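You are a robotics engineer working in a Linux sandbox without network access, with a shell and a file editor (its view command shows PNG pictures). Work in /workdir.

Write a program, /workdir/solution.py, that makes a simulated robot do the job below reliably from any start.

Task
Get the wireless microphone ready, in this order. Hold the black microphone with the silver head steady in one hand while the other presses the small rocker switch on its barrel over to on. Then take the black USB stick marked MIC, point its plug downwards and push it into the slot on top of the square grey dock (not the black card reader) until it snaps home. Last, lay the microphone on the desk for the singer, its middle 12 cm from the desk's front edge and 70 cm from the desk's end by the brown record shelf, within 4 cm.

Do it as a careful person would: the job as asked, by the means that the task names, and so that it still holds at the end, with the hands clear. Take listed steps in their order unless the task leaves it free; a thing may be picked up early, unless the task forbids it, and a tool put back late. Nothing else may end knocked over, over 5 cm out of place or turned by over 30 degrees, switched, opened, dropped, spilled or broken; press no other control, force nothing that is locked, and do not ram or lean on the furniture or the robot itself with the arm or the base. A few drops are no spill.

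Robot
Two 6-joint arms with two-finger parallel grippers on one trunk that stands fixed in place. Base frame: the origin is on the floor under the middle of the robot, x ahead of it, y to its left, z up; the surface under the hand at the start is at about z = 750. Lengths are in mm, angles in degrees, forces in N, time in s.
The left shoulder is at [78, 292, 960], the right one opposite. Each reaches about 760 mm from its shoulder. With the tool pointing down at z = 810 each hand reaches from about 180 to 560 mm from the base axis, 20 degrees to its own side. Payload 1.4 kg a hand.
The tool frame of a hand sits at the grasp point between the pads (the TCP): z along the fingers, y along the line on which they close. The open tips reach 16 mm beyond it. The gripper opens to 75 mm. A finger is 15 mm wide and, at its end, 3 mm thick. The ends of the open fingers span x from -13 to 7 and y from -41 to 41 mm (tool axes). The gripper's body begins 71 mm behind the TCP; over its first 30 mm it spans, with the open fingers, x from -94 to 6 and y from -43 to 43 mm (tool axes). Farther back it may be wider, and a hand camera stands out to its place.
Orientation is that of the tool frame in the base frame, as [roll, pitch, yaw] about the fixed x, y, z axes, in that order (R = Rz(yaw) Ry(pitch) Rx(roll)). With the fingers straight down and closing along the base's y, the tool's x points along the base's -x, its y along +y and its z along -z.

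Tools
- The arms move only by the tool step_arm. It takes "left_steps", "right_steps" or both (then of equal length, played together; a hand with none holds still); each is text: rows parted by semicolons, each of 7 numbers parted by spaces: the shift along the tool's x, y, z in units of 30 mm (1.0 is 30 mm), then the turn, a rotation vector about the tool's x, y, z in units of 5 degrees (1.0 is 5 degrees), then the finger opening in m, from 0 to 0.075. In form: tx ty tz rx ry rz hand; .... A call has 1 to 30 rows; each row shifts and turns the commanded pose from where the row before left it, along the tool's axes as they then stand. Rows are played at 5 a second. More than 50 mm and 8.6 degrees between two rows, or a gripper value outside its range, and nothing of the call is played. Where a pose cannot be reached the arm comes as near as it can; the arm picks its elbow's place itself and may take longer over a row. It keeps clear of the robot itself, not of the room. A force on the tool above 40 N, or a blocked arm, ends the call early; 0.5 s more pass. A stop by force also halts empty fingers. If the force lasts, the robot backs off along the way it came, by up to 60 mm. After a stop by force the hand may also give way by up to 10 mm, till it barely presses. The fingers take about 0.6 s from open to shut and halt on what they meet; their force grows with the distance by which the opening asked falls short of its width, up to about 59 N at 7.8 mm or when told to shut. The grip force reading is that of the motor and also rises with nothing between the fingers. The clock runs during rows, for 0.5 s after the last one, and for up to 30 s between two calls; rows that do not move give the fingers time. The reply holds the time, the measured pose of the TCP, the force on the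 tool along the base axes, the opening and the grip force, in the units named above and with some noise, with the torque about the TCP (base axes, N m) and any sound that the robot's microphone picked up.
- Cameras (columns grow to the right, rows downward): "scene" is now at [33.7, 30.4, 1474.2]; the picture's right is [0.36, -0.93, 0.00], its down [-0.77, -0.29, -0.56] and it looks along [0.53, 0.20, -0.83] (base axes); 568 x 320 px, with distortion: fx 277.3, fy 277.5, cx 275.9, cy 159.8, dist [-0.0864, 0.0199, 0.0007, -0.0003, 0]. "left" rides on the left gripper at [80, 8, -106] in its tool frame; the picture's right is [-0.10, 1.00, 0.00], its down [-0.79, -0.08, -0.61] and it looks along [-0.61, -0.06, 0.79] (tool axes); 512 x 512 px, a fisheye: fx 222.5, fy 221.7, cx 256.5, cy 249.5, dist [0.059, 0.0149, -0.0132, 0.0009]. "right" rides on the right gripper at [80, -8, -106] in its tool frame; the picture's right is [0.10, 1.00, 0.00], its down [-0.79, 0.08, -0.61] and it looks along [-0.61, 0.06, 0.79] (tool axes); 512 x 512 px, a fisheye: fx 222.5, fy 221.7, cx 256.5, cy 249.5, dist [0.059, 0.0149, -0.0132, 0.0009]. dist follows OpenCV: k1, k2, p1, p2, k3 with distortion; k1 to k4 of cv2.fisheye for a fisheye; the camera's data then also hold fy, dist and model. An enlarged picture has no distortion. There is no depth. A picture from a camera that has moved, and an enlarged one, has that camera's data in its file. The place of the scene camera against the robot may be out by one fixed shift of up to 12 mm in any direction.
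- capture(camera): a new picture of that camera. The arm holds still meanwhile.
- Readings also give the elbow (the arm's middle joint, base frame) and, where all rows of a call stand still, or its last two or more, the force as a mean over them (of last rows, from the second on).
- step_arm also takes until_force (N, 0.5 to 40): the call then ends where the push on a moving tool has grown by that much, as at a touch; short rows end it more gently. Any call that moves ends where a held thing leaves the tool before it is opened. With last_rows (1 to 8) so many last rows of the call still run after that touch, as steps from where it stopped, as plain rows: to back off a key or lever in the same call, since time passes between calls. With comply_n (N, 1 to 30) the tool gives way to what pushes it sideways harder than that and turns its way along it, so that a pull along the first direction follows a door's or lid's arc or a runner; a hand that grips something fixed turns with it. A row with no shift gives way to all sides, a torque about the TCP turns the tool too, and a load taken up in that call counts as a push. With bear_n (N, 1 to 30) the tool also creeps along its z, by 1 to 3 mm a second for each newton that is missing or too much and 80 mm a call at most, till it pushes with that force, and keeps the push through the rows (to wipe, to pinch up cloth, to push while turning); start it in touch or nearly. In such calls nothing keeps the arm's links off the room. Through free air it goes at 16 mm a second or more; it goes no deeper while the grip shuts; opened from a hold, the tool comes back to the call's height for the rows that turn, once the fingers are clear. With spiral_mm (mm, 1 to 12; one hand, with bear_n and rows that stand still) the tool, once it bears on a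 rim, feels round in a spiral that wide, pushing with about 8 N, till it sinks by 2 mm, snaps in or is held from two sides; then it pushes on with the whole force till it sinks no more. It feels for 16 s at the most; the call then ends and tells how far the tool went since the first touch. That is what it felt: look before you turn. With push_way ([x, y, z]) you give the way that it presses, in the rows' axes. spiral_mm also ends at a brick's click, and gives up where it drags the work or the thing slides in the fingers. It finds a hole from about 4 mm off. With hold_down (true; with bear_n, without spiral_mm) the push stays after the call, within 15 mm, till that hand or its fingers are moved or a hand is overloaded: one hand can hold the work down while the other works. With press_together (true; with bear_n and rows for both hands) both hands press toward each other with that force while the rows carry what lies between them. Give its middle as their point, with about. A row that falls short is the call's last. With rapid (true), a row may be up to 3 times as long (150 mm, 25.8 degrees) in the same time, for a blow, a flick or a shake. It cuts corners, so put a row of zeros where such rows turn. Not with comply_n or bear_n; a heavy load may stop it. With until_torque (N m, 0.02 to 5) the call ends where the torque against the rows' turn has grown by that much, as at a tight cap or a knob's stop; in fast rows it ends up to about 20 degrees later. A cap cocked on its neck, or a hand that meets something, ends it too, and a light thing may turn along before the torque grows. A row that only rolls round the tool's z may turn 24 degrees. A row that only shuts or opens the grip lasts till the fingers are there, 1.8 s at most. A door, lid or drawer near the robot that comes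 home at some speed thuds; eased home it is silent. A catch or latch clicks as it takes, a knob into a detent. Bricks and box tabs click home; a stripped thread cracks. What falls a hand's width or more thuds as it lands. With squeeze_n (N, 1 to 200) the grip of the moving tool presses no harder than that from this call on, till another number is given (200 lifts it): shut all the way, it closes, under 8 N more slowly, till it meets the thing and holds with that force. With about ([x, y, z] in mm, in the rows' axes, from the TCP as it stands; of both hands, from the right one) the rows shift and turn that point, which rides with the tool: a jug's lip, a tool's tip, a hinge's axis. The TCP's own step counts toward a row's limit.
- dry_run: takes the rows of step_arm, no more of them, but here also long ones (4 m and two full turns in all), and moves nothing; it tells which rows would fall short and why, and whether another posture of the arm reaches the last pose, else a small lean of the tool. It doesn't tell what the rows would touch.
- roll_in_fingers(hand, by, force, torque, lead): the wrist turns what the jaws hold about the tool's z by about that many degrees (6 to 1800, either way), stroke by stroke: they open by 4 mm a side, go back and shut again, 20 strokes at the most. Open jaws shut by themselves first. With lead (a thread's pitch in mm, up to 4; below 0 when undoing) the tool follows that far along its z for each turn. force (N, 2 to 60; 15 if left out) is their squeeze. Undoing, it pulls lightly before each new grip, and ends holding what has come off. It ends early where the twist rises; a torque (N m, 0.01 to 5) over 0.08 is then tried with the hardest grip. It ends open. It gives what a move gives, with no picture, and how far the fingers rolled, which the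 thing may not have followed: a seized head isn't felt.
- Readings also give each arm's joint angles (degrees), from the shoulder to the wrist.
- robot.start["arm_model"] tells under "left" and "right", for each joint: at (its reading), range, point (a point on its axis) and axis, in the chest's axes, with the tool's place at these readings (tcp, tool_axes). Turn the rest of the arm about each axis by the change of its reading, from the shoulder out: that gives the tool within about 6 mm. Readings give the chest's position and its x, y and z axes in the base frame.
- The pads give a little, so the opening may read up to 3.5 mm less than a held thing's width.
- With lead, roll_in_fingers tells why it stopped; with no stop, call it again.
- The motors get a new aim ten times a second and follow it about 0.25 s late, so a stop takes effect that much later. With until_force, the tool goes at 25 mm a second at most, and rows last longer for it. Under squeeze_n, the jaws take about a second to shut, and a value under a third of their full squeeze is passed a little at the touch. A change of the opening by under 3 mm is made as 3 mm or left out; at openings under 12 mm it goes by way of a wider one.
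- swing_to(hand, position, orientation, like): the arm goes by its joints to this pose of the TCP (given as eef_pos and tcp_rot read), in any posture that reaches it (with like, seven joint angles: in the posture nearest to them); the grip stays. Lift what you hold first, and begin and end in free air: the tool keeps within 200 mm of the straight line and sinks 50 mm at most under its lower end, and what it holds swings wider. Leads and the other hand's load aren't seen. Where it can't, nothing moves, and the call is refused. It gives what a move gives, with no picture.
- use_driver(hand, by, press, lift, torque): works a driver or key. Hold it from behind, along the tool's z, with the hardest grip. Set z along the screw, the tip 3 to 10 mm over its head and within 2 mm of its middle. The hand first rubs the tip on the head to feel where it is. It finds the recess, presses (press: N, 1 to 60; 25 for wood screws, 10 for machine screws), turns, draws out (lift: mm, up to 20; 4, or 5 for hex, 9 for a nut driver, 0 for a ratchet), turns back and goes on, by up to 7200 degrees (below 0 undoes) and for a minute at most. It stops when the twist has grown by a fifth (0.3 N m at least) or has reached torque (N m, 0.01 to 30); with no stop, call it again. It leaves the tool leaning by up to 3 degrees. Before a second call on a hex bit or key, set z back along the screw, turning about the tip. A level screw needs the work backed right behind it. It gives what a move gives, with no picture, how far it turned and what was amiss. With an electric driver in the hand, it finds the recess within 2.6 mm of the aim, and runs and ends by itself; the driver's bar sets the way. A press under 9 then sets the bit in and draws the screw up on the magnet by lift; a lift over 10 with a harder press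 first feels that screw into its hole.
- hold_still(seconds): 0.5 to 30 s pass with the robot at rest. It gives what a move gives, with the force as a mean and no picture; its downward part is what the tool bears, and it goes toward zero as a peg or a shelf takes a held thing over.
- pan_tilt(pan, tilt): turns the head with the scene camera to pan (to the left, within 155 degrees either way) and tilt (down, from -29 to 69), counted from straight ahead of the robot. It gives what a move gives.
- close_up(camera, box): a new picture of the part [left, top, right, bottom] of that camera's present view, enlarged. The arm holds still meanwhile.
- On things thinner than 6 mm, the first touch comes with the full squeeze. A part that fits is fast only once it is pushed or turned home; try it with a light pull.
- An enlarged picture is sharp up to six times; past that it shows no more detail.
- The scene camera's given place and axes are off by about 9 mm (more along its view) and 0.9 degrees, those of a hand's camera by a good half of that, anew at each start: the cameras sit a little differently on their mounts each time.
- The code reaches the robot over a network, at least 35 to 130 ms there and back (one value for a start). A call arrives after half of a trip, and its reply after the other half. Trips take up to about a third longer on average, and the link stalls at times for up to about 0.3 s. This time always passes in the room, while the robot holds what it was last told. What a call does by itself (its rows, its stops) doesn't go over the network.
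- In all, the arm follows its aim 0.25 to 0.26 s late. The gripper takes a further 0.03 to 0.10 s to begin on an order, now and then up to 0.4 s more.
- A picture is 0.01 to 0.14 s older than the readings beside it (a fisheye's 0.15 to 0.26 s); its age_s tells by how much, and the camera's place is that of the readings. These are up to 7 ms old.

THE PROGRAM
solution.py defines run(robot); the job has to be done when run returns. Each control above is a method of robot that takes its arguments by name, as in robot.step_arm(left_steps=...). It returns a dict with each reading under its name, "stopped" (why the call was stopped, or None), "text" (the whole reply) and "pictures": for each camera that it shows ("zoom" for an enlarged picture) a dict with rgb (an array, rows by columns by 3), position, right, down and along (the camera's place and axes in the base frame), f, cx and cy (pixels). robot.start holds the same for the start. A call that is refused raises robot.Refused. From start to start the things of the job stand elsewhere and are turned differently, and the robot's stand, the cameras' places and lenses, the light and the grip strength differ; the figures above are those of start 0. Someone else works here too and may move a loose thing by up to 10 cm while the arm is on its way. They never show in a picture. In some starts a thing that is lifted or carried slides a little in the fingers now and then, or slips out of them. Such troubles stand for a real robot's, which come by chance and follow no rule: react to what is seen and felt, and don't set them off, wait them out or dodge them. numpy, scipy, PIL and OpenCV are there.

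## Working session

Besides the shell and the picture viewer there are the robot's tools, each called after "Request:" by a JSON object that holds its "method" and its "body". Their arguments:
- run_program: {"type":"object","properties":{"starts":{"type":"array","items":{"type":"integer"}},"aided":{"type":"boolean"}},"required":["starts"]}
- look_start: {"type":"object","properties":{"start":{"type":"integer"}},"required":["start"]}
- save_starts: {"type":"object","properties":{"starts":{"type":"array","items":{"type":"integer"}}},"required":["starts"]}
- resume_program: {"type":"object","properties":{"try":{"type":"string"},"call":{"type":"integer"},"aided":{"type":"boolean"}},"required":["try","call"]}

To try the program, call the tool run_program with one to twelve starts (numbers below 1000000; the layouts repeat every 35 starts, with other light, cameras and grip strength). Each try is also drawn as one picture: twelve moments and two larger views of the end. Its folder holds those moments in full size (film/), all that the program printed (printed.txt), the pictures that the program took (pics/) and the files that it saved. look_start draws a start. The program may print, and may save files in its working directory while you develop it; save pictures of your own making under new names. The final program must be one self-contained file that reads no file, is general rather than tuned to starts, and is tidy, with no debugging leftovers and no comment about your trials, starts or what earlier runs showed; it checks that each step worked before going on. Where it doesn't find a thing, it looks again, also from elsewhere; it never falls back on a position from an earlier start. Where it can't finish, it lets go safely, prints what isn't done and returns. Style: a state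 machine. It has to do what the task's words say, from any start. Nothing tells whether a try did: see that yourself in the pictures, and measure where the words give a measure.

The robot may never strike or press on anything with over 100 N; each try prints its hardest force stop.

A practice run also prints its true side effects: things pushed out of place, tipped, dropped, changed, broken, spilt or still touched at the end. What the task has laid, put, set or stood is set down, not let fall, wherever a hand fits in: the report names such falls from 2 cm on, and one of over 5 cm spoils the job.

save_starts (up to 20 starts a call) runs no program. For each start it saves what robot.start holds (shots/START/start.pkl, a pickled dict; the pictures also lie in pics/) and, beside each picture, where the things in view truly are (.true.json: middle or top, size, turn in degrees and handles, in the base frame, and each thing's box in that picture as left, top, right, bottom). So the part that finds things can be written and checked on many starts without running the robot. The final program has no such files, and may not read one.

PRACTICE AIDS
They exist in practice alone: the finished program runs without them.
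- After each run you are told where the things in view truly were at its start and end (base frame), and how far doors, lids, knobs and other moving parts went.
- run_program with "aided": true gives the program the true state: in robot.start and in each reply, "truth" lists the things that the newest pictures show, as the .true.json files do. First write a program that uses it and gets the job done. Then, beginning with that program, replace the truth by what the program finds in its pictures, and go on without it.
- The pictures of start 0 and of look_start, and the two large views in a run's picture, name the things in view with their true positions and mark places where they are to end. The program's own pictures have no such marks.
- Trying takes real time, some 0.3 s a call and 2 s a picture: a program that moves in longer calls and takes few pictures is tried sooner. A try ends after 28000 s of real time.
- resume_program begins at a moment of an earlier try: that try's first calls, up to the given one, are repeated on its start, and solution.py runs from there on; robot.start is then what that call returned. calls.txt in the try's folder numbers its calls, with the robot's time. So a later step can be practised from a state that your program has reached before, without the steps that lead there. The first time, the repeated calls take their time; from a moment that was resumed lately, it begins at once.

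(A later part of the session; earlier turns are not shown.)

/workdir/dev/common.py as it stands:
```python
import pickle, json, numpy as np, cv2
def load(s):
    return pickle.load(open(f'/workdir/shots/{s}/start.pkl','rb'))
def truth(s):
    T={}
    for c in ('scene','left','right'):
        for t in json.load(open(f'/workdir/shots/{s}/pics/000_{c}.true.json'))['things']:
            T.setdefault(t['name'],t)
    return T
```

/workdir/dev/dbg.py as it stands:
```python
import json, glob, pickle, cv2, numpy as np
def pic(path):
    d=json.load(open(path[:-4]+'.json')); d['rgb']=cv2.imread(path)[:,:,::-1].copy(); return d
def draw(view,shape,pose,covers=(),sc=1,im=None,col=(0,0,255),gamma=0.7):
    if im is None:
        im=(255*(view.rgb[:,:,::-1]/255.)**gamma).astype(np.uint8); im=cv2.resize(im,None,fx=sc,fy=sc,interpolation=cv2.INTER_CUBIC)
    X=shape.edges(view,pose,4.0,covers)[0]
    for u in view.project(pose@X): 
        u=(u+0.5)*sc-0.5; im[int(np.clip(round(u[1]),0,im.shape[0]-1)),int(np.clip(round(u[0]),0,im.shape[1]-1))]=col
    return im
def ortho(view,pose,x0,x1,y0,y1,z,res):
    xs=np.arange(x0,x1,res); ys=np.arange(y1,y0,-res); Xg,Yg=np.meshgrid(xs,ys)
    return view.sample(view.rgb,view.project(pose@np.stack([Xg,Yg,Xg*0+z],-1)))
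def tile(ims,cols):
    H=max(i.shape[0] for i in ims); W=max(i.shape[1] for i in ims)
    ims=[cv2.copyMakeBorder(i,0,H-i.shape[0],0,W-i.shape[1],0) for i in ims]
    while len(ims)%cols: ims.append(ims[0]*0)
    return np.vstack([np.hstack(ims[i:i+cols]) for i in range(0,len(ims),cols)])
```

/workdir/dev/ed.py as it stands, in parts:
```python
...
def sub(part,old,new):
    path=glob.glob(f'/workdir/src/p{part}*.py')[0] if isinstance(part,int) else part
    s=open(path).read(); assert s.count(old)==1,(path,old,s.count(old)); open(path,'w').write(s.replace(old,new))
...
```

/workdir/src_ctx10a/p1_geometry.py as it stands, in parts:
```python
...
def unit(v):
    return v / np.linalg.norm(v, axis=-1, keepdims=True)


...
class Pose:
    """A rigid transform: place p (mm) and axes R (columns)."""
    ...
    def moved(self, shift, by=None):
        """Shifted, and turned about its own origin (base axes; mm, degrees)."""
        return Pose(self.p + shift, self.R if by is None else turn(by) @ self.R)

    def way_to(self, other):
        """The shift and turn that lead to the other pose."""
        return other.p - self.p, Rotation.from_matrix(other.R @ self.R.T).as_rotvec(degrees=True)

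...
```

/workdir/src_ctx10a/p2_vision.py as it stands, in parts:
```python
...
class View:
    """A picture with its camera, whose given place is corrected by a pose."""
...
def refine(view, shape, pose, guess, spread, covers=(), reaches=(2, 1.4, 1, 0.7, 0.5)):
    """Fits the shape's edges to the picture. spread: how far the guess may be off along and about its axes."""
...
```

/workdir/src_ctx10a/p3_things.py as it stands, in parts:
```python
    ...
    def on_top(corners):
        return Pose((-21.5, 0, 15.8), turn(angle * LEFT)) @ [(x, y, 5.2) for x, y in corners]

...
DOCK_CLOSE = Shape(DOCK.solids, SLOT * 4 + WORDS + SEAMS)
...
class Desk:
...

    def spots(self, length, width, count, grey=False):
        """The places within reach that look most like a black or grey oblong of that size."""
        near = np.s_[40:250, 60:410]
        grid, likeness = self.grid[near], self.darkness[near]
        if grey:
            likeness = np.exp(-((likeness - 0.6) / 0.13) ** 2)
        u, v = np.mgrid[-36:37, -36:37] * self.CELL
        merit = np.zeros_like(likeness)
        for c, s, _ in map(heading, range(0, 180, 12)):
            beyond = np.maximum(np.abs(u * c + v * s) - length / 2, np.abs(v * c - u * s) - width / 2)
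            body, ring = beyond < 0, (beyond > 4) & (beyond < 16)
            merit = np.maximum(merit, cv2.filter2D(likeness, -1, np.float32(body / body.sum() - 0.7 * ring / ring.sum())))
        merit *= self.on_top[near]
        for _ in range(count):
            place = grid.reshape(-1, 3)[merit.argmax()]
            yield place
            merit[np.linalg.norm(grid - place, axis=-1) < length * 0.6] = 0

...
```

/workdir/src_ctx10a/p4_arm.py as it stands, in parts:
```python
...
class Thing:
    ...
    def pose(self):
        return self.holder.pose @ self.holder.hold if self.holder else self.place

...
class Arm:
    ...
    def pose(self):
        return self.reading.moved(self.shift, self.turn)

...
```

```bash
cd /workdir && cat src/p6*.py; cat dev/debug.py dev/brief.sh dev/sheet.py
```

```text
# ---------------------------------------------------------------- the job

HEAD_POSES = (3, 54), (-10, 50), (14, 58)
PRESS_AIMS = (0, 0), (-2, -2), (2, 0), (-1, 3)  # along and across the switch
PRESSING_GAP = 3  # if the lower fingertip misses the end of the switch, the other one lands on it
LEAST_LIKENESS, SURE_LIKENESS = 0.7, 0.82
MOST_SETBACKS = 12


class Job:
    """The state machine: each state is a method that does its step, checks it and names the next state."""

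    def __init__(self, robot):
        self.link = Link(robot)
        self.left, self.right = Arm(self.link, "left"), Arm(self.link, "right")
        self.mic = Thing("microphone", MIC, MIC_BODY)
        self.stick = Thing("MIC stick", STICK, STICK_BODY)
        self.dock = Thing("dock", DOCK, DOCK_BODY)
        self.desk = self.right_grip = self.press = self.corner = None
        self.clutter = Balls()
        self.switched = self.plugged = self.laid = False
        self.setbacks = self.blind_looks = self.presses = self.entries = self.layings = 0
        self.laying_bias = np.zeros(3)

    # ---- helpers

    def obstacles(self, *but):
        """All that is in the way, but for these things and arms and what the arms hold."""
        but += tuple(arm.thing for arm in but if isinstance(arm, Arm))
        parts = [part for part in (self.mic, self.stick, self.dock, self.left, self.right) if part not in but]
        return sum((part.balls() for part in parts), self.clutter + CHEST)

    def park(self, arm):
        if arm.reading.gap_to(PARKED[arm.side])[0] > 20:
            arm.travel(PARKED[arm.side].moved(arm.shift, arm.turn), self.obstacles(arm))

    def retreat(self, arm):
        """Takes an empty hand out of whatever it was doing."""
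        arm.lead[:] = 0
        if arm.pose.p[2] < DESK + 200:
            with suppress(Setback):
                if arm.opening > 3:
                    arm.fingers(max(arm.asked_opening, min(arm.opening + 25, 75)))
                arm.move(arm.pose.moved(-30 * arm.pose.R[:, 2] + 35 * UP), within=20, tries=2)
        arm.forget_bearings()
        with suppress(Setback):
            self.park(arm)

    def find(self, thing, finder, whole, places, margin):
        best = LEAST_LIKENESS
        for place in places:
            pose, score = finder(View(self.link.enlarge("scene", whole, place[None], margin)), place)
            say("find", thing.name, place, round(score, 2), pose and (pose.p, round(bearing(pose.R[:, 0])), round(roll_of(pose))))
            if score > best:
                thing.place, best = pose, score
            if best > SURE_LIKENESS:
                break
        if best == LEAST_LIKENESS:
            self.blind_looks += 1
            raise Setback(f"the {thing.name} is not in sight")

    def pick(self, arm, thing, grip, opening, widths, height=30):
        goal = thing.pose @ grip
        arm.asked_opening = opening
        arm.travel(goal.moved((height + 45) * UP), self.obstacles(arm))
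        arm.sight(thing, 50, 4)
        arm.move(goal.moved(height * UP), tries=2)
        arm.sight(thing, 12, 1)
        arm.move(goal.moved(18 * UP), step=10, tries=2)
        arm.touch_down(goal)
        say("touched", arm.shift, arm.turn, arm.pose @ TIP - goal @ TIP)
        arm.fingers(0)
        if not widths[0] < arm.opening < widths[1]:
            raise Setback(f"the {arm.side} hand has missed the {thing.name}")
        arm.take(thing)

    def set_down(self, arm, place, opening):
        """The desk takes the weight before the fingers open, and they open a little at first: round things roll."""
        goal = place @ arm.grip.inv()
        arm.move(goal.moved(10 * UP), step=6, tries=2)
        arm.move(goal, step=3, within=3, tries=2)
        resting = arm.joints(goal)
        arm.send([tool_at(arm.side, resting + share * (arm.lead + arm.burden(resting))) for share in np.linspace(1, 0, 5)])
        arm.way[:] = arm.lead[:] = 0
        arm.thing.place = place
        arm.release(arm.opening + 4)
        arm.fingers(opening)
        arm.move(arm.pose.moved(70 * UP), within=15)

    def put_back(self, arm):
        place = plan_rest(arm.thing, self.obstacles(arm))
        raised = (lifted(place) if arm.thing is self.mic else place).moved(12 * UP)
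        arm.move(arm.pose.moved(12 * UP), step=6, tries=1)
        arm.travel(raised @ arm.grip.inv(), self.obstacles(arm))
        self.set_down(arm, place, 60 if arm.thing is self.mic else 40)
        self.park(arm)

    def see_switch(self, doubt, twist, span):
        """The right hand takes its bearings from the held microphone, which can pivot in the pads, and from its switch.
        Tells by how much the switch looks more on than off."""
        left, right, mic = self.left, self.right, self.mic
        seen = right.observe(mic, doubt, twist, right.covers())
        left.hold = Pose(PAD, turn(mic.pose.way_to(seen)[1] @ left.pose.R * LEFT)) @ Pose(-PAD) @ left.hold
        right.adopt(seen, mic.pose)
        view = right.look((mic.pose @ (SWITCH - 8 * UP))[None], 30)
        view.boost(mic.pose @ SWITCH)
        (off, off_fit), (on, on_fit) = (find_switch(view, mic.pose, state, right.covers(), span) for state in (SWITCH_OFF, SWITCH_ON))
        if max(on_fit, off_fit) > 0.66:
            seen = on if on_fit > off_fit else off
            left.hold = left.hold @ Pose(R=turn(roll_of(mic.pose.inv() @ seen) * AHEAD))
            right.shift += mic.pose @ SWITCH - seen @ SWITCH
        return on_fit - off_fit

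    def over_switch(self, height):
        aside = PRESS_AIMS[self.presses % len(PRESS_AIMS)]
        return self.press.moved(self.mic.pose @ (PRESS_POINT + (*aside, height)) - self.press @ FINGER_END)

    def plug_in_dock(self):
        return self.dock.pose.inv() @ (self.stick.pose @ PLUG)

    def bear_down(self, steps):
        """Leads the stick through poses on the dock, each with a push into it; a more upright one, if the dock lies aslant."""
        right = self.right
        push = right.push(right.hold @ PLUG, -unit(self.dock.pose.R[:, 2] + UP))
        right.follow([right.joints(self.dock.pose @ stick @ right.hold.inv()) for stick, _ in steps], [force * push for _, force in steps])
        say("plug", self.plug_in_dock(), SEATED.way_to(self.dock.pose.inv() @ self.stick.pose)[1], right.shift)

    def see_plug(self):
        """Where the plug is against the slot."""
        self.right.sight(self.dock, 8, 1)
        say("seen", self.plug_in_dock())
        return self.plug_in_dock()

    # ---- states

    def clear_hands(self):
        for arm in (self.right, self.left):
            if arm.pose.p[2] < DESK + 200:
                arm.move(arm.pose.moved((-30, 0, 70)), within=20)
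            self.park(arm)
        return self.survey

    def survey(self):
        pan, tilt = HEAD_POSES[self.blind_looks % len(HEAD_POSES)]
        self.link.call("pan_tilt", pan=pan, tilt=tilt)
        self.link.call("hold_still", seconds=0.6)
        whole = View(self.link.call("capture", camera="scene")["pictures"]["scene"])
        desk = Desk(whole, self.desk and self.desk.corner)
        if not self.right.thing:
            self.find(self.mic, find_mic, whole, desk.spots(180, 34, 3), 100)
        if not self.plugged:
            self.find(self.dock, find_dock, whole, desk.spots(66, 66, 5, grey=True), 70)
        if self.right.thing:
            return self.aim_stick
        if not self.plugged:
            self.find(self.stick, find_stick, whole, desk.spots(50, 18, 8), 40)
        self.desk, self.clutter = desk, desk.clutter(self.mic.balls() + self.dock.balls() + self.stick.balls())
        say("goal", desk.corner @ SINGERS_PLACE)
        if self.plugged:
            return self.check_place
        return self.take_stick if self.switched else self.gauge_cameras

    def gauge_cameras(self):
        for arm in (self.right, self.left):
            if arm.lens_shift is None:
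                errors, arm.asked_opening = [], 66
                for swing in (0, 35, -35):
                    arm.travel(plan_gauging(arm.side, swing, self.desk, self.obstacles(arm)), self.obstacles(arm))
                    errors.append(arm.camera_error())
                    if errors[-1][0] > 0.85:
                        break
                _, arm.lens_shift = max(errors, key=lambda error: error[0])
                self.park(arm)
        return self.take_mic

    def take_mic(self):
        left, mic, obstacles = self.left, self.mic, self.obstacles(self.mic, self.left)
        along = -10 if self.plugged else -50
        grips = [(room_for("left", 60, obstacles, mic.pose @ mic_grip(lean, along)), lean) for lean in (45, 30, 15, 0)]
        room, lean = max(grips, key=lambda item: min(item[0], 10) - abs(item[1] - (15 if self.plugged else 45)) / 30)
        say("mic grips", grips)
        if room < 0:
            raise Setback("the left hand does not reach the microphone")
        self.pick(left, mic, mic_grip(lean, along), 60, (27, 40), 65)
        left.move(lifted(mic.place) @ left.grip.inv(), step=6, tries=3)
        return self.lay_mic if self.plugged else self.offer_mic

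    def offer_mic(self):
        left, right = self.left, self.right
        offered, self.press = plan_press(self.mic.place, left.hold, self.desk, self.obstacles(left, right))
        left.move(offered @ left.hold.inv(), step=12, tries=3)
        left.relax()
        right.asked_opening = PRESSING_GAP
        right.travel(self.press.moved(60 * UP), self.obstacles(right))
        right.sight(self.mic, 70, 5)
        self.switched = self.see_switch(25, 3, 120) > 0.2
        return self.return_mic if self.switched else self.press_switch

    def press_switch(self):
        left, right = self.left, self.right
        for doubt, height, span in ((20, 25, 24), (10, 9, 0)):
            right.move(self.over_switch(height), step=6, tries=3)
            self.see_switch(doubt, doubt / 8, span)
        right.trim(FINGER_END, self.over_switch(6) @ FINGER_END, 1.2, tries=4)
        say("tip", self.mic.pose.inv() @ (right.pose @ FINGER_END) - PRESS_POINT)
        self.link.sounds = ""
        right.follow([right.joints(self.over_switch(height)) for height in (4, 2, 0, -1)])
        holding, touching = joints_for("left", left.aim), joints_for("right", right.aim)

        def squeeze(*pushes):
            """Both hands share the push. It goes into the switch and toward its end, which both help to tip it."""
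            forces = [self.mic.pose.R @ (along, 0, -into) for into, along in pushes]
            self.link.play({right: [tool_at("right", touching + right.push(FINGER_END, force)) for force in forces],
                            left: [tool_at("left", holding - left.push(left.hold @ PRESS_POINT, force)) for force in forces]})

        for push in (0.7, 0.2), (1.2, 0.7), (1.6, 1.3), (2.0, 1.9), (2.5, 2.4):
            squeeze(push, push)
            if "click" in self.link.sounds:
                break
        tr(self, f"pressed {push}", "right")
        squeeze(np.divide(push, 2), (0, 0))
        right.move(self.over_switch(40), step=8, tries=2)
        self.switched = self.see_switch(25, 7, 24) > (0 if "click" in self.link.sounds else 0.2)
        self.presses += 1
        if not self.switched and self.presses % len(PRESS_AIMS) == 0:
            raise Setback("the switch has not gone over")
        return self.return_mic if self.switched else self.press_switch

    def return_mic(self):
        left, right = self.left, self.right
        right.move(right.pose.moved(50 * UP), within=15)
        right.forget_bearings()
        self.park(right)
        self.put_back(left)
        return self.survey

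    def take_stick(self):
        stick, obstacles = self.stick, self.obstacles(self.stick, self.left, self.right)
        up = round(roll_of(stick.pose) / 90) * 90
        up = 180 if up == -180 else up
        widths = (4, 12) if up % 180 else (14, 22)
        _, side, lean = plan_insertion(self.dock.pose, obstacles, up)[0]
        self.right_grip = tail_grip(side, lean)
        taker, grip = (self.right, desk_grip(up, 1, STEEP - 90, -5)) if side == up else (self.left, desk_grip(up, -1, 5, 4))
        say("insertion", _, side, lean, "room", room_for(taker.side, 40, obstacles, stick.pose @ grip))
        if room_for(taker.side, 40, obstacles, stick.pose @ grip) > 8:
            self.pick(taker, stick, grip, 40, widths)
            taker.move(taker.pose.moved(30 * UP), step=10, within=8)
            return self.aim_stick if taker is self.right else self.hand_over
        moves = []
        for arm in (self.left, self.right):
            for camera in (-1, 1):
                room, hold = max(((room_for(arm.side, 40, obstacles, stick.pose @ hold) - lean / 9, hold) for lean in (0, 15, 30)
                                  for hold in [desk_grip(up, camera, lean, -6)]), key=lambda item: item[0])
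                if room > 0:
                    merit, pose = plan_move(stick.pose, arm.side, hold, (taker.side, grip), self.desk, obstacles)
                    moves.append((min(room, merit), arm, hold, pose))
        if not moves:
            raise Setback("neither hand reaches the MIC stick")
        _, arm, hold, pose = max(moves, key=lambda move: move[0])
        say("move stick", _, arm.side, stick.pose.way_to(pose))
        self.pick(arm, stick, hold, 40, widths)
        arm.move(arm.pose.moved(15 * UP), step=8, within=6)
        arm.travel(pose.moved(15 * UP) @ arm.grip.inv(), self.obstacles(arm))
        self.set_down(arm, pose, 40)
        self.park(arm)
        return self.survey

    def hand_over(self):
        """The left hand's camera, which has the desk behind both, guides the right hand onto the stick."""
        left, right, stick = self.left, self.right, self.stick
        offered = plan_handover(left.hold.inv(), self.right_grip, self.desk, self.obstacles(left, right))
        left.forget_bearings()
        left.travel(offered @ left.hold.inv(), self.obstacles(left))
        left.relax()
        left.gauge_hold(6)
        right.asked_opening = 54
        goal = stick.pose @ self.right_grip
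        right.travel(goal.moved(-STAND_OFF * goal.R[:, 2]), self.obstacles(right))
        for doubt, back in ((31, 25), (10, 6), (6, 0)):
            left.guide(right, doubt)
            right.move(goal.moved(-back * goal.R[:, 2]), step=8, within=2.5, tries=3)
        right.fingers(0)
        if right.opening < 4:
            raise Setback("the right hand has missed the MIC stick")
        right.take(stick)
        left.release(40)
        left.move(left.pose.moved(-60 * left.pose.R[:, 2]), within=15)
        self.park(left)
        return self.aim_stick

    def aim_stick(self):
        right, dock = self.right, self.dock
        right.gauge_hold(10)
        right.travel(dock.pose @ SEATED.moved(67 * UP) @ right.hold.inv(), self.obstacles(right))
        right.sight(dock, 50, 5)
        right.move(dock.pose @ SEATED.moved(37 * UP) @ right.hold.inv(), step=8, tries=2)
        right.sight(dock, 12, 1.5)
        right.gauge_hold(6)
        return self.enter_slot

    def enter_slot(self):
        """A corner of the tilted plug is drawn over the dock till it drops into the slot."""
        right, dock = self.right, self.dock
        corners = plan_corners(right.reading @ right.pose.inv() @ dock.pose, right.hold, self.obstacles(right, dock))
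        corner = self.corner = corners[self.entries // 2 % len(corners)]
        say("corners", *corners)
        self.entries += 1
        way = np.sign(corner)
        start = way * (-4, -3, 0)
        right.move(dock.pose @ entering(corner, 1, start + 9 * UP) @ right.hold.inv(), step=5, within=3, tries=2)
        right.gauge_hold(3)
        if np.linalg.norm((self.see_plug() - start)[:2]) > 2:
            right.move(dock.pose @ entering(corner, 1, start + 7 * UP) @ right.hold.inv(), step=3, tries=1)
            self.see_plug()
        self.bear_down([(entering(corner, 1, start + height * UP), force) for height, force in ((5, 0), (3, 0), (2, 0.1), (1, 0.5), (0, 0.8))])
        top = -9
        for drag in range(7):
            plug = self.see_plug()
            top = max(top, min(plug[2], 2.3))
            if plug[2] < max(top - 1.9, -1.5) and np.all(np.abs(plug[:2]) < (2.8, 1.8)):
                return self.straighten
            if drag == 6 or (plug * way).max() > 4.5:
                return self.withdraw_plug
            pull = (way * min(2 + 2 * drag, 9) + np.clip(-plug, -6, 6) * (1, 1, 0)) * (0.2 if plug[2] > 2.6 else 1)
            self.bear_down([(entering(corner, 1, plug + share * pull - 2.5 * UP), 1 + 0.1 * drag) for share in (0.4, 0.7, 0.85, 1)])

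    def withdraw_plug(self):
        right = self.right
        right.move(right.pose.moved(-(12 - self.plug_in_dock()[2]) * self.stick.pose.R[:, 0]), step=3, tries=3)
        if self.entries % 6 == 0:
            raise Setback("the plug does not go into the slot")
        right.sight(self.dock, 15, 2)
        return self.enter_slot

    def straighten(self):
        """The corner is kept against the slot's walls while the stick comes upright and sinks."""
        place = self.plug_in_dock()
        for shares in np.linspace(11 / 12, 0, 12).reshape(3, 4):
            place[2] = self.plug_in_dock()[2] - 1
            self.bear_down([(entering(self.corner, share, place + 3 * share * np.sign(self.corner)), 1.3) for share in shares])
        self.bear_down([(entering(self.corner, 0, self.plug_in_dock()), force) for force in (2, 2.5, 3)])
        self.right.sight(self.dock, 12, 2)
        say("upright", self.plug_in_dock())
        return self.push_home if self.plug_in_dock()[2] < -2 else self.withdraw_plug

    def push_home(self):
        """Each push rises and falls within one call, so that the soft arm is never left straining."""
        self.link.sounds = ""
        upright = entering(self.corner, 0, self.plug_in_dock())
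        for peak in (11, 14, 17, 20, 24, 28, 32):
            self.bear_down([(upright, 2 + share * (peak - 2)) for share in (0.25, 0.5, 0.7, 0.85, 1, 1, 0.7, 0.4, 0.15, 0)])
            if "snap" in self.link.sounds or peak == 14 and self.see_plug()[2] > -6:
                break
        self.bear_down([(entering(self.corner, 0, self.plug_in_dock()), force) for force in (1, 0.5)])
        return self.leave_stick if "snap" in self.link.sounds else self.withdraw_plug

    def leave_stick(self):
        right = self.right
        right.relax()
        self.plugged, self.stick.place = True, self.dock.pose @ SEATED
        right.release(36)
        right.move(right.pose.moved(-25 * right.pose.R[:, 2] + 45 * UP), step=8, within=15)
        right.forget_bearings()
        self.park(right)
        return self.survey

    def check_place(self):
        miss = (self.desk.corner @ SINGERS_PLACE - self.mic.pose.p) * [1, 1, 0]
        say("miss", miss)
        self.laid = self.layings > 0 and np.linalg.norm(miss) < 10 + 5 * self.layings
        if self.laid or self.layings > 4:
            return None
        if self.layings and np.linalg.norm(miss) < 40:
            self.laying_bias += 0.7 * miss
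        return self.take_mic

    def lay_mic(self):
        left, obstacles = self.left, self.obstacles(self.left)
        place = plan_laying(self.mic.place, left.grip, self.desk.corner @ SINGERS_PLACE + self.laying_bias, self.desk, obstacles)
        left.travel(lifted(place) @ left.grip.inv(), obstacles)
        self.set_down(left, place, 60)
        self.layings += 1
        self.park(left)
        return self.survey

    def recover(self):
        """Frees the hands, but for a stick in the right one, which waits low over the desk; then looks again."""
        left, right = self.left, self.right
        for arm in (right, left):
            if arm.thing and arm.opening < 3:
                arm.release(0)
            if not arm.thing:
                self.retreat(arm)
        if left.thing:
            self.put_back(left)
        if right.thing:
            with suppress(Setback):
                right.move(right.pose.moved(30 * UP), within=20, tries=2)
            with suppress(Setback):
                right.travel(plan_waiting(right.hold, self.desk, self.obstacles(right)), self.obstacles(right))
            right.forget_bearings()
        return self.survey

    def give_up(self):
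        """What a hand still holds is set down where it is."""
        for arm in (self.right, self.left):
            if arm.thing:
                with suppress(Setback):
                    arm.move(arm.pose.moved(-(arm.thing.balls().height() + 2) * UP), step=5, tries=2)
                with suppress(Setback):
                    arm.release(arm.opening + 4)
            self.retreat(arm)
        return None


def run(robot):
    job = Job(robot)
    state = job.clear_hands
    while state:
        try:
            state = state()
        except Setback as setback:
            print(f"{state.__name__}: {setback}")
            job.setbacks += 1
            state = job.recover if job.setbacks <= MOST_SETBACKS else job.give_up
    for done, step in ((job.switched, "switch the microphone on"), (job.plugged, "plug the MIC stick into the dock"),
                       (job.laid, "lay the microphone at the singer's place")):
        print("done:" if done else "NOT done:", step)


# ================================================================ debug hooks (dev only)
import pickle, time
np.set_printoptions(precision=1, suppress=True, linewidth=200)
FITS, SHEET = [], []
def _name(shape): return {id(S.solids[0]):n for S,n in ((MIC,'mic'),(STICK,'stick'),(STICK_CLOSE,'stick'),(DOCK,'dock'),(SWITCH_OFF,'off'),(SWITCH_ON,'on'))}.get(id(shape.solids[0]),'other')
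def _pic(v): return dict(rgb=v.rgb,position=v.eye,right=v.axes[0],down=v.axes[1],along=v.axes[2],f=v.focal[0],cx=v.centre[0],cy=v.centre[1])
def note(view,shape,pose,score,guess=None,covers=(),spread=None,radius=None):
    im=(255*(view.rgb[:,:,::-1]/255.)**0.7).astype(np.uint8)
    for u in view.project(pose@shape.edges(view,pose,4.0,covers)[0]):
        if view.shows(u): im[int(round(u[1])),int(round(u[0]))]=(0,0,255)
    cv2.putText(im,f'{len(FITS)} {_name(shape)} {score:.2f} t{LINK[0].readings["t"]:.0f}',(4,20),0,0.7,(255,255,0),2)
    cv2.imwrite(f'fit{len(FITS):02d}.png',im)
    g=guess or pose
    FITS.append(dict(name=_name(shape),pic=_pic(view),pose=(pose.p,pose.R),guess=(g.p,g.R),covers=list(covers),spread=spread,radius=radius,score=score,t=LINK[0].readings['t'],readings={k:v for k,v in LINK[0].readings.items() if k not in('pictures','truth','arm_model')}))
    if guess is not None: LOG.write(f'   fit {len(FITS)-1} {_name(shape)} {score:.2f} {guess.way_to(pose)[0]} {guess.way_to(pose)[1]}\n')
LOG=open('log.txt','w',buffering=1); LINK=[None]
_locate,_find_switch=locate,find_switch
def locate(view,shape,guess,spread,radius,covers=(),**k):
    pose,score=_locate(view,shape,guess,spread,radius,covers,**k)
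    if view.rgb.shape[0]==512: note(view,shape,pose,score,guess,covers,spread,radius)
    return pose,score
def find_switch(view,mic,state,covers,span):
    r=_find_switch(view,mic,state,covers,span); note(view,state,*r,mic); return r
_call=Link.call
def _logged(self,control,**a):
    LINK[0]=self; r=_call(self,control,**a); self.count=getattr(self,'count',0)+1
    if 'truth' in r: self.truth={**getattr(self,'truth',{}),**{t['name']:t for t in r['truth']}}
    seen=self.__dict__.setdefault('seen',{})
    for t in r.get('truth',()):
        if t['name'] in('wireless microphone','microphone receiver','usb dock') and np.linalg.norm(np.array(t['centre'])-seen.get(t['name'],0))>(4 if t['name']=='usb dock' else 8):
            seen[t['name']]=np.array(t['centre']); LOG.write(f"   T {t['name'].split()[-1]} {[int(x) for x in t['centre']]} yaw {t['yaw']} tilt {t.get('tilt')}\n")
    if 'left_eef_pos' in r and control!='hold_still':
        std=('eef_pos','tcp_rot','ft_force','moment','_opening','finger_force','joint angles','elbow','chest','head pan','joints allow','mean force')
        extra=[l for l in r['text'].split('\n') if not any(k in l[:30] for k in std) and not l.startswith('t:')]
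        h='left' if 'left_steps' in a else 'right'; o={k:v for k,v in a.items() if 'steps' not in k}
        LOG.write(f"{self.count} {r['t']:.1f} {h[0]} n{a.get(h+'_steps','').count(';')+1} {o or ''} {r[h+'_eef_pos']} {r[h+'_tcp_rot']} F{r[h+'_ft_force']} o{r[h+'_opening']}/{r[h+'_finger_force']} {extra or ''}\n")
    return r
Link.call=_logged
def tr(job,tag,cam='left'):
    link=job.link
    if 'truth' not in link.robot.start: return
    link.call('capture',camera=cam); t=link.truth; m,s=t['wireless microphone'],t.get('microphone switch'); a=s['axis']; p=job.mic.pose
    say(tag,'true',m['centre'],'tilt',m['tilt'],'roll',round(np.degrees(np.arcsin(a[2]/np.linalg.norm(a)))),'yaw',round(bearing(a))-90,'sw',s['centre'],s['now'],'| believed',p.p,'pitch',round(np.degrees(np.arcsin(p.R[2,0]))),'roll',round(roll_of(p)),'yaw',round(bearing(p.R[:,0])),'sw',p@SWITCH)
peek=note
def say(*a): LOG.write('# '+' '.join(str(x) for x in a)+'\n')
_G=globals(); SNAPS=[0]
class _P(pickle.Pickler):
    def persistent_id(self,o):
        if o is self.robot: return 'robot'
        if isinstance(o,(type,Shape,Balls)):
            for k,v in _G.items():
                if v is o and k[0]!='_' and k not in('Rotation',): return k
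class _U(pickle.Unpickler):
    def persistent_load(self,k): return self.robot if k=='robot' else _G[k]
def _wrap(name):
    f=getattr(Job,name)
    def g(self):
        if not (RESUME and SNAPS[0]==0):
            with open(f'snap{SNAPS[0]}.pkl','wb') as fh: p=_P(fh); p.robot=self.link.robot; p.dump((self,name))
        LOG.write(f'== snap {SNAPS[0]} {name} call {getattr(self.link,"count",0)} t {self.link.readings["t"]}\n'); SNAPS[0]+=1
        try: return f(self)
        except Setback as e: LOG.write(f'!! {name}: {e}\n'); raise
    g.__name__=name; setattr(Job,name,g)
RESUME=globals().get('RESUME')
if 'Job' in _G:
    _names=[n for n in Job.__dict__ if n[0]!='_']
    for _n in _names[_names.index('clear_hands'):]:
        if Job.__dict__[_n].__code__.co_argcount==1: _wrap(_n)
    if RESUME:
        def _init(self,robot):
            with open(RESUME,'rb') as fh: u=_U(fh); u.robot=robot; job,name=u.load()
            self.__dict__.update(job.__dict__); self.link.readings=robot.start if 'left_eef_pos' in robot.start else self.link.readings; LINK[0]=self.link
            self.clear_hands=lambda: (self.__dict__.pop('clear_hands'),getattr(self,globals().get('GOTO') or name))[1]
        Job.__init__=_init
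_run=run
def run(robot):
    try: _run(robot)
    finally: pickle.dump(FITS,open('fits.pkl','wb'))
#!/bin/bash
# brief.sh RUN: states with their weakest fits, setbacks and key notes
cd /workdir; for R in $(ls -d runs/$1*); do echo "--- $R"; python3 - $R <<'PY'
import sys,re
out=[];cur=None
for l in open(sys.argv[1]+'/log.txt'):
    l=re.sub(r'\s+',' ',l.strip()).replace('[ ','[').replace(' ]',']')
    if l.startswith('=='):
        w=l.split(); out.append(f'\n{w[2]}:{w[3]}@{w[5]}')
    elif l.startswith('fit'):
        w=l.split(); out.append(f' {w[1]}{w[2][:2]}{w[3][1:]}')
    elif l.startswith('!!'): out.append(' '+l[:150])
    elif l.startswith(('# insertion','# move','# miss','# upright','# pressed')): out.append(' <'+l[2:75]+'>')
    elif l.startswith('# find'): out.append(' f'+l.split(']')[1].split()[0])
print(''.join(out).replace('\n',' | '))
PY
done
import sys,glob,cv2,numpy as np
from dbg import tile
run=sorted(glob.glob(f'/workdir/runs/{sys.argv[1]}*'))[0]; cols=int(sys.argv[2]); sc=float(sys.argv[3])
fs=[f'{run}/fit{int(k):02d}.png' for k in sys.argv[4:]] or sorted(glob.glob(run+'/fit*.png'))
cv2.imwrite('/workdir/dev/v.png',tile([cv2.resize(cv2.imread(f),None,fx=sc,fy=sc,interpolation=cv2.INTER_AREA) for f in fs],cols))
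```

```bash
cd /workdir && grep -nE "^(==|!!|#|   fit|   T)" runs/062_start11/log.txt | sed -n '/snap 10 /,$p' | cut -c1-190 | head -70; ls runs/062_start11/pics | tail -40 | tr '\n' ' '; cd dev && python3 sheet.py 062_start11 4 0.6 33 34 35 36 37 38 39
```

```text
158:== snap 10 aim_stick call 142 t 251.6
159:   fit 28 stick 0.98 [-1.   0.9  1.5] [-0.6  0.2 -0.1]
160:   T receiver [505, -10, 854] yaw -128.0 tilt 16
162:   fit 29 dock 0.98 [-12.9   0.2  13. ] [ 0.6 -4.8 -1.4]
163:   T receiver [499, -11, 834] yaw -129.0 tilt 20
166:   fit 30 dock 0.80 [-3.7  1.6  2.7] [-0.4 -0.8  0. ]
167:   fit 31 stick 0.97 [ 0.3 -0.3 -0.2] [-0.  -0.3 -0. ]
168:== snap 11 enter_slot call 153 t 266.9
169:# corners [1. 1. 0.] [ 1. -1.  0.]
171:   fit 32 stick 0.83 [-0.1  0.3 -0.4] [0.6 0.6 0.5]
172:   fit 33 dock 0.70 [ 0.  -2.9 -1.1] [ 0.4  0.9 -0.5]
173:# seen [-5.5 -5.6  9.9]
174:   T receiver [502, -14, 824] yaw -126.0 tilt 25
176:   fit 34 dock 0.67 [-0.2 -0.3 -0.8] [-0.2  0.1 -0.2]
177:# seen [-2.2 -5.5  6.8]
179:# plug [-2.4 -4.8 -0.3] [-14.1  13.8   0.1] [18.2 -7.5 -6.4]
180:   fit 35 dock 0.69 [-0.6 -0.4 -0.6] [-0.1  0.2 -0.1]
181:# seen [-3.2 -4.4 -0.1]
182:   T receiver [508, -17, 818] yaw -126.0 tilt 25
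184:# plug [-3.2 -0.4 -0.4] [-13.9  14.7   0.1] [18.6 -7.2 -6. ]
185:   fit 36 dock 0.62 [ 2.6 -1.9  1.2] [ 1.8  0.3 -0.2]
186:   fit 37 dock 0.72 [ 3.2 -2.6  0.4] [ 3.6 -0.4  1.5]
187:# seen [-2.8 -3.8 -0.3]
188:   T dock [526, -19, 781] yaw -127.0 tilt 24
189:   T receiver [509, -25, 818] yaw -127.0 tilt 26
191:# plug [ 2.3  1.6 -1.3] [-14.3  14.1  -0.1] [15.8 -4.  -7.2]
192:   fit 38 dock 0.30 [-0.2 -5.   3.4] [-0.   0.3  0.3]
193:   fit 39 dock 0.40 [ 3.4 -4.9  0.5] [ 3.9 -0.1 -2.8]
194:!! enter_slot: the right hand does not see the dock where it should be
195:== snap 12 recover call 170 t 286.8
196:   T receiver [510, -25, 847] yaw -127.0 tilt 26
198:   T receiver [278, -336, 832] yaw -100.0 tilt 20
200:== snap 13 survey call 172 t 297.1
202:# find dock [ 415. -439.  750.] 0.43 (array([ 355.7, -444.2,  788.8]), -109, -4)
203:# find dock [565.  92. 750.] 0.61 (array([540.3,  95.2, 794.2]), -2, -13)
204:# find dock [ 424. -478.  750.] 0.42 (array([ 363.7, -469.4,  783.3]), -96, 0)
205:# find dock [ 331. -451.  750.] 0.49 (array([ 353.9, -467. ,  791.3]), -19, -17)
206:# find dock [ 463. -463.  750.] 0.39 (array([ 498.2, -476.4,  795.7]), -23, 21)
207:!! survey: the dock is not in sight
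208:== snap 14 recover call 180 t 299.5
209:   T receiver [277, -337, 863] yaw -100.0 tilt 20
211:   T receiver [294, -342, 821] yaw -97.0 tilt 15
213:== snap 15 survey call 182 t 324.9
215:# find dock [559.  89. 750.] 0.56 (array([533.8,  91.8, 798.3]), 7, -21)
216:# find dock [ 445. -484.  750.] 0.46 (array([ 378.4, -467.1,  796.2]), -31, -17)
217:# find dock [ 475. -457.  750.] 0.42 (array([ 517.9, -420.5,  788.8]), -22, 13)
218:# find dock [ 352. -418.  750.] 0.5 (array([ 338.7, -431.2,  787.4]), -55, -18)
219:# find dock [ 463. -520.  750.] 0.43 (array([ 492.6, -476.5,  789.7]), -58, 23)
220:!! survey: the dock is not in sight
221:== snap 16 recover call 190 t 327.3
222:   T receiver [293, -341, 850] yaw -96.0 tilt 15
224:   T receiver [293, -341, 821] yaw -97.0 tilt 15
226:== snap 17 survey call 192 t 351.6
228:# find dock [565.  95. 750.] 0.52 (array([545.1,  76.2, 792.2]), 17, 2)
229:# find dock [ 472. -457.  750.] 0.37 (array([ 501.3, -483.9,  791.2]), -61, 11)
230:# find dock [ 469. -520.  750.] 0.35 (array([ 412.3, -529.4,  792.6]), -62, 27)
231:# find dock [ 355. -415.  750.] 0.38 (array([ 332.7, -436.4,  779. ]), -43, 1)
232:# find dock [ 442. -490.  750.] 0.41 (array([ 391.2, -483.9,  780.6]), -19, 0)
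233:!! survey: the dock is not in sight
234:== snap 18 recover call 200 t 354.2
235:   T receiver [291, -340, 850] yaw -97.0 tilt 16
237:   T receiver [293, -340, 822] yaw -97.0 tilt 15
239:== snap 19 survey call 202 t 379.0
241:# find dock [ 469. -520.  750.] 0.39 (array([ 498.4, -483.5,  790.1]), -58, 22)
242:# find dock [562.  92. 750.] 0.61 (array([539.9,  95.4, 794.1]), -3, -14)
243:# find dock [ 352. -418.  750.] 0.45 (array([ 310.2, -418.4,  782.8]), -45, -4)
244:# find dock [ 331. -460.  750.] 0.47 (array([ 300.2, -456.3,  794.1]), -43, -11)
245:# find dock [ 442. -490.  750.] 0.43 (array([ 384.3, -476.4,  787. ]), -22, -7)
246:!! survey: the dock is not in sight
247:== snap 20 recover call 210 t 381.4
225_zoom.json 225_zoom.png 226_zoom.json 226_zoom.png 232_scene.json 232_scene.png 233_zoom.json 233_zoom.png 234_zoom.json 234_zoom.png 235_zoom.json 235_zoom.png 236_zoom.json 236_zoom.png 237_zoom.json 237_zoom.png 243_scene.json 243_scene.png 244_zoom.json 244_zoom.png 245_zoom.json 245_zoom.png 246_zoom.json 246_zoom.png 247_zoom.json 247_zoom.png 248_zoom.json 248_zoom.png 254_scene.json 254_scene.png 255_zoom.json 255_zoom.png 256_zoom.json 256_zoom.png 257_zoom.json 257_zoom.png 258_zoom.json 258_zoom.png 259_zoom.json 259_zoom.png 
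```

View /workdir/dev/v.png

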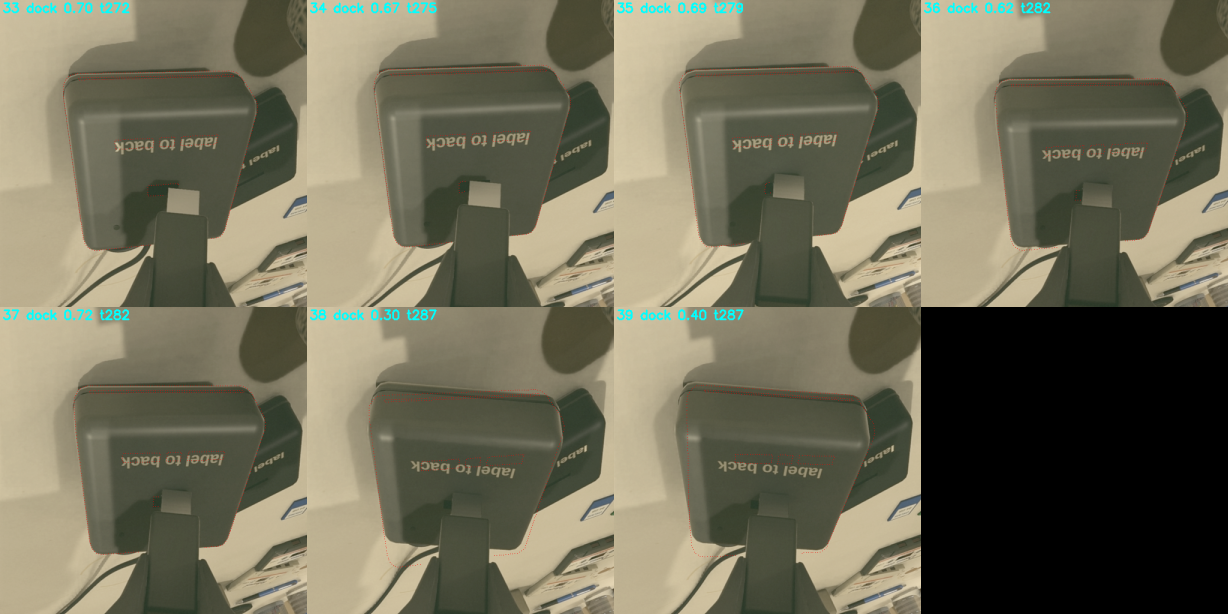

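```bash
cd /workdir && ls runs/062_start11/pics/*scene.png | tr '\n' ' '; python3 -c "
import cv2,glob
f=sorted(glob.glob('runs/062_start11/pics/*scene.png'))
a=[cv2.imread(x) for x in (f[1],f[3],f[4],f[5])]
import numpy as np
cv2.imwrite('dev/v.png',np.vstack([np.hstack(a[:2]),np.hstack(a[2:])]))"
```

```text
runs/062_start11/pics/000_scene.png runs/062_start11/pics/012_scene.png runs/062_start11/pics/115_scene.png runs/062_start11/pics/210_scene.png runs/062_start11/pics/221_scene.png runs/062_start11/pics/232_scene.png runs/062_start11/pics/243_scene.png runs/062_start11/pics/254_scene.png 
```

View /workdir/dev/v.png

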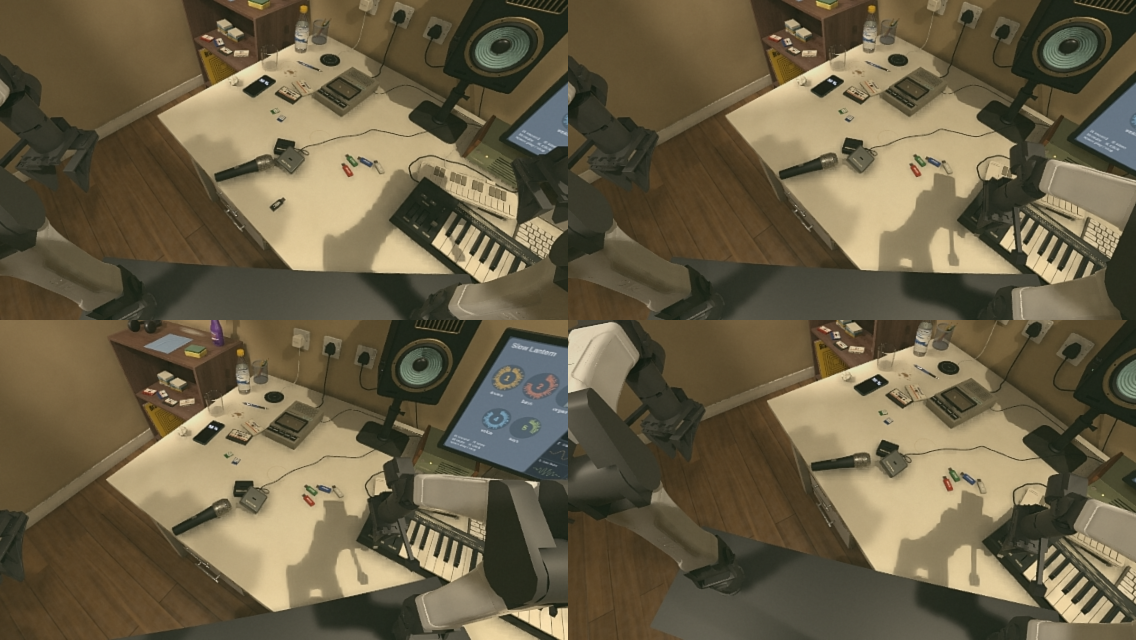

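```bash
cd /workdir/dev && cat ed.py && cat > /tmp/ed1.py <<'E'
from ed import *
sub('p3','''    def spots(self, length, width, count, grey=False):
        """The places within reach that look most like a black or grey oblong of that size."""''','''    def spots(self, length, width, count, last, grey=False):
        """The places within reach that look most like a black or grey oblong of that size. The pose in which it was
        last seen, if there is one, and the places near that come first."""''')
sub('p3','''        merit *= self.on_top[near]
''','''        merit *= self.on_top[near]
        if last:
            yield last.p
            merit *= np.exp(-np.linalg.norm(grid - last.p, axis=-1) / 400)
''')
sub('p6','desk.spots(180, 34, 3)','desk.spots(180, 34, 3, self.mic.place)')
sub('p6','desk.spots(66, 66, 5, grey=True)','desk.spots(66, 66, 5, self.dock.place, grey=True)')
sub('p6','desk.spots(50, 18, 8)','desk.spots(50, 18, 8, self.stick.place)')
E
PYTHONPATH=. python3 /tmp/ed1.py; cat lib.py snap.py; python3 sheet.py 062_start11 2 1.3 30 35
```

```text
import glob
def sub(part,old,new):
    path=glob.glob(f'/workdir/src/p{part}*.py')[0] if isinstance(part,int) else part
    s=open(path).read(); assert s.count(old)==1,(path,old,s.count(old)); open(path,'w').write(s.replace(old,new))
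def between(part,first,last,new):
    path=glob.glob(f'/workdir/src/p{part}*.py')[0] if isinstance(part,int) else part
    s=open(path).read(); a=s.index(first); b=s.index(last,a+1) if last else len(s); open(path,'w').write(s[:a]+new+s[b:])
import glob,sys
for _f in sorted(glob.glob('/workdir/src/p*.py')): exec(compile(open(_f).read(),_f,'exec'))
np.set_printoptions(precision=1,suppress=True,linewidth=200)
import lib,pickle,glob
from lib import *
class _U(pickle.Unpickler):
    def persistent_load(self,k): return None if k=='robot' else getattr(lib,k)
def snap(run,n): return _U(open(sorted(glob.glob(f'/workdir/runs/{run}*'))[0]+f'/snap{n}.pkl','rb')).load()[0]
def readings(run,side):
    import re
    out={}
    for l in open(sorted(glob.glob(f'/workdir/runs/{run}*'))[0]+'/log.txt'):
        m=re.match(r'(\d+) \S+ '+side[0]+r' n\d+ .*?(\[.*?\]) (\[.*?\]) F(\[.*?\])',l)
        if m: out[int(m[1])]=(Pose(eval(m[2]),Rotation.from_euler('xyz',eval(m[3]),degrees=True).as_matrix()),eval(m[4]))
    return outTraceback (most recent call last):
  File "/tmp/ed1.py", line 2, in <module>
    sub('p3','''    def spots(self, length, width, count, grey=False):
    ~~~^^^^^^^^^^^^^^^^^^^^^^^^^^^^^^^^^^^^^^^^^^^^^^^^^^^^^^^^^^^^^^^
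            """The places within reach that look most like a black or grey oblong of that size."""''','''    def spots(self, length, width, count, last, grey=False):
            ^^^^^^^^^^^^^^^^^^^^^^^^^^^^^^^^^^^^^^^^^^^^^^^^^^^^^^^^^^^^^^^^^^^^^^^^^^^^^^^^^^^^^^^^^^^^^^^^^^^^^^^^^^^^^^^^^^^^^^^^^^^^^^^^^^^^^^^^^^^^^^^^^^^^^^^^^
            """The places within reach that look most like a black or grey oblong of that size. The pose in which it was
            ^^^^^^^^^^^^^^^^^^^^^^^^^^^^^^^^^^^^^^^^^^^^^^^^^^^^^^^^^^^^^^^^^^^^^^^^^^^^^^^^^^^^^^^^^^^^^^^^^^^^^^^^^^^^
            last seen, if there is one, and the places near that come first."""''')
            ^^^^^^^^^^^^^^^^^^^^^^^^^^^^^^^^^^^^^^^^^^^^^^^^^^^^^^^^^^^^^^^^^^^^^^^
  File "/workdir/dev/ed.py", line 4, in sub
    s=open(path).read(); assert s.count(old)==1,(path,old,s.count(old)); open(path,'w').write(s.replace(old,new))
      ~~~~^^^^^^
FileNotFoundError: [Errno 2] No such file or directory: 'p3'
```

View /workdir/dev/v.png

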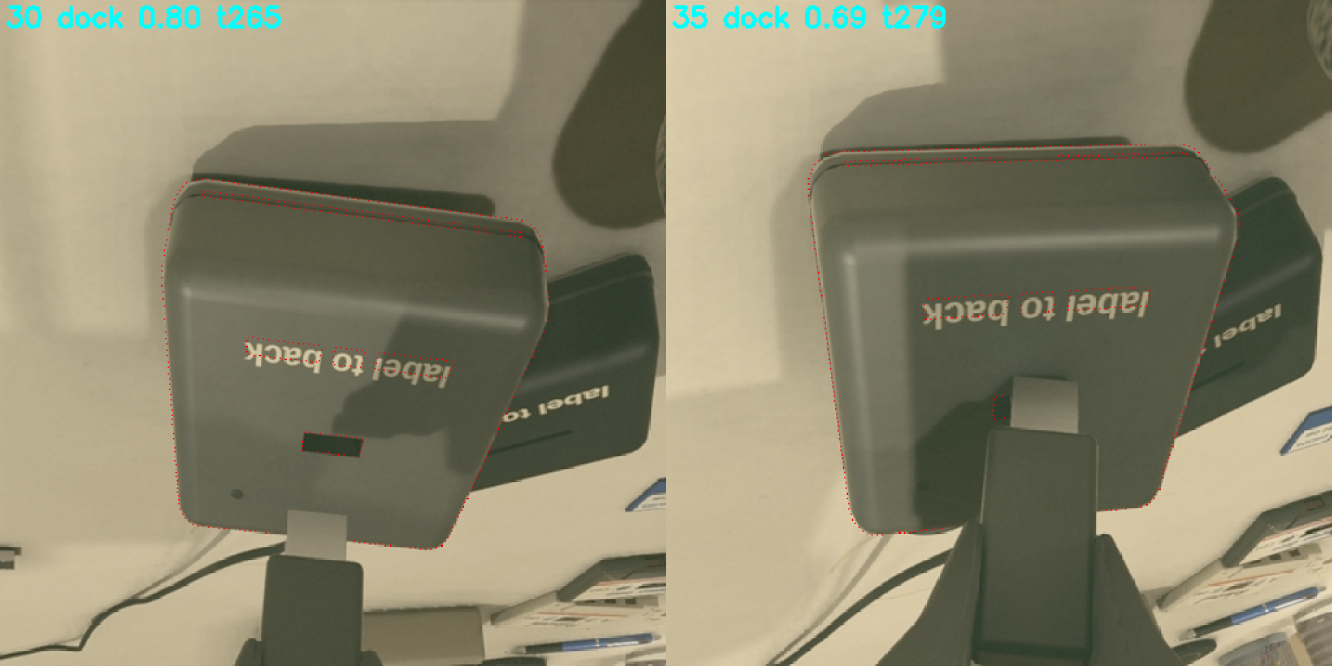

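```bash
cd /workdir/dev && sed -i "s/sub('p3'/sub(3/; s/sub('p6'/sub(6/" /tmp/ed1.py && PYTHONPATH=. python3 /tmp/ed1.py; cat > t51.py <<'E'
from lib import *
import pickle,sys
def fits(run): return pickle.load(open(sorted(glob.glob(f'/workdir/runs/{run}*'))[0]+'/fits.pkl','rb'))
if __name__=='__main__':
    F=fits('062_start11')
    for k in (29,30,33,35):
        f=F[k]; v=View(f['pic']); pose=Pose(*f['pose']); out=[]
        dice=np.random.default_rng(1)
        for i in range(40):
            g=pose.moved(dice.normal(0,2)*unit(pose.p-v.eye),dice.normal(0,2,3))
            p,s=refine(v,DOCK_CLOSE,g,g,[8]*6,f['covers'])
            out.append((s,pose.way_to(p)))
        out.sort(key=lambda x:-x[0])
        print(k,f['score'],[(round(s,2),pose.R.T@w[0],pose.R.T@w[1]) for s,w in out[:2]])
E
python3 t51.py; python3 - <<'E'
from common import *
import numpy as np
for s in range(0,35,3): print([t['size'] for t in (truth(s).values() if isinstance(truth(s),dict) else truth(s)) if t['name']=='usb dock'],end=' ')
E
```

```text
29 0.9755299252247482 [(0.83, array([ 0. , -1.1,  0.9]), array([ 0.2, -0. ,  0.2])), (0.8, array([ 0. , -0.7,  0.5]), array([0.3, 0.1, 0. ]))]
30 0.7983667079626664 [(0.8, array([ 0.2, -0.3,  0.5]), array([-0.4, -0.1, -0.1])), (0.8, array([-0. ,  0. , -0.1]), array([0.1, 0.1, 0.1]))]
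33 0.6956539749040099 [(0.71, array([ 0.1, -0.1,  0.3]), array([-0.2, -0.4, -0.1])), (0.71, array([ 0.1, -0. ,  0.1]), array([-0.2, -0.1, -0. ]))]
35 0.6930628095721867 [(0.79, array([ 0.2, -0.2,  0.7]), array([-1.4,  0.3,  0.2])), (0.78, array([ 0.2, -0.2,  0.8]), array([-1.5,  0.2,  0.2]))]
[[70.0, 70.0, 28.0]] [[70.0, 70.0, 28.0]] [[70.0, 70.0, 28.0]] [[70.0, 70.0, 28.0]] [[70.0, 70.0, 28.0]] [[70.0, 70.0, 28.0]] [[70.0, 70.0, 28.0]] [[70.0, 70.0, 28.0]] [[70.0, 70.0, 28.0]] [[70.0, 70.0, 28.0]] [[70.0, 70.0, 28.0]] [[70.0, 70.0, 28.0]] 
```

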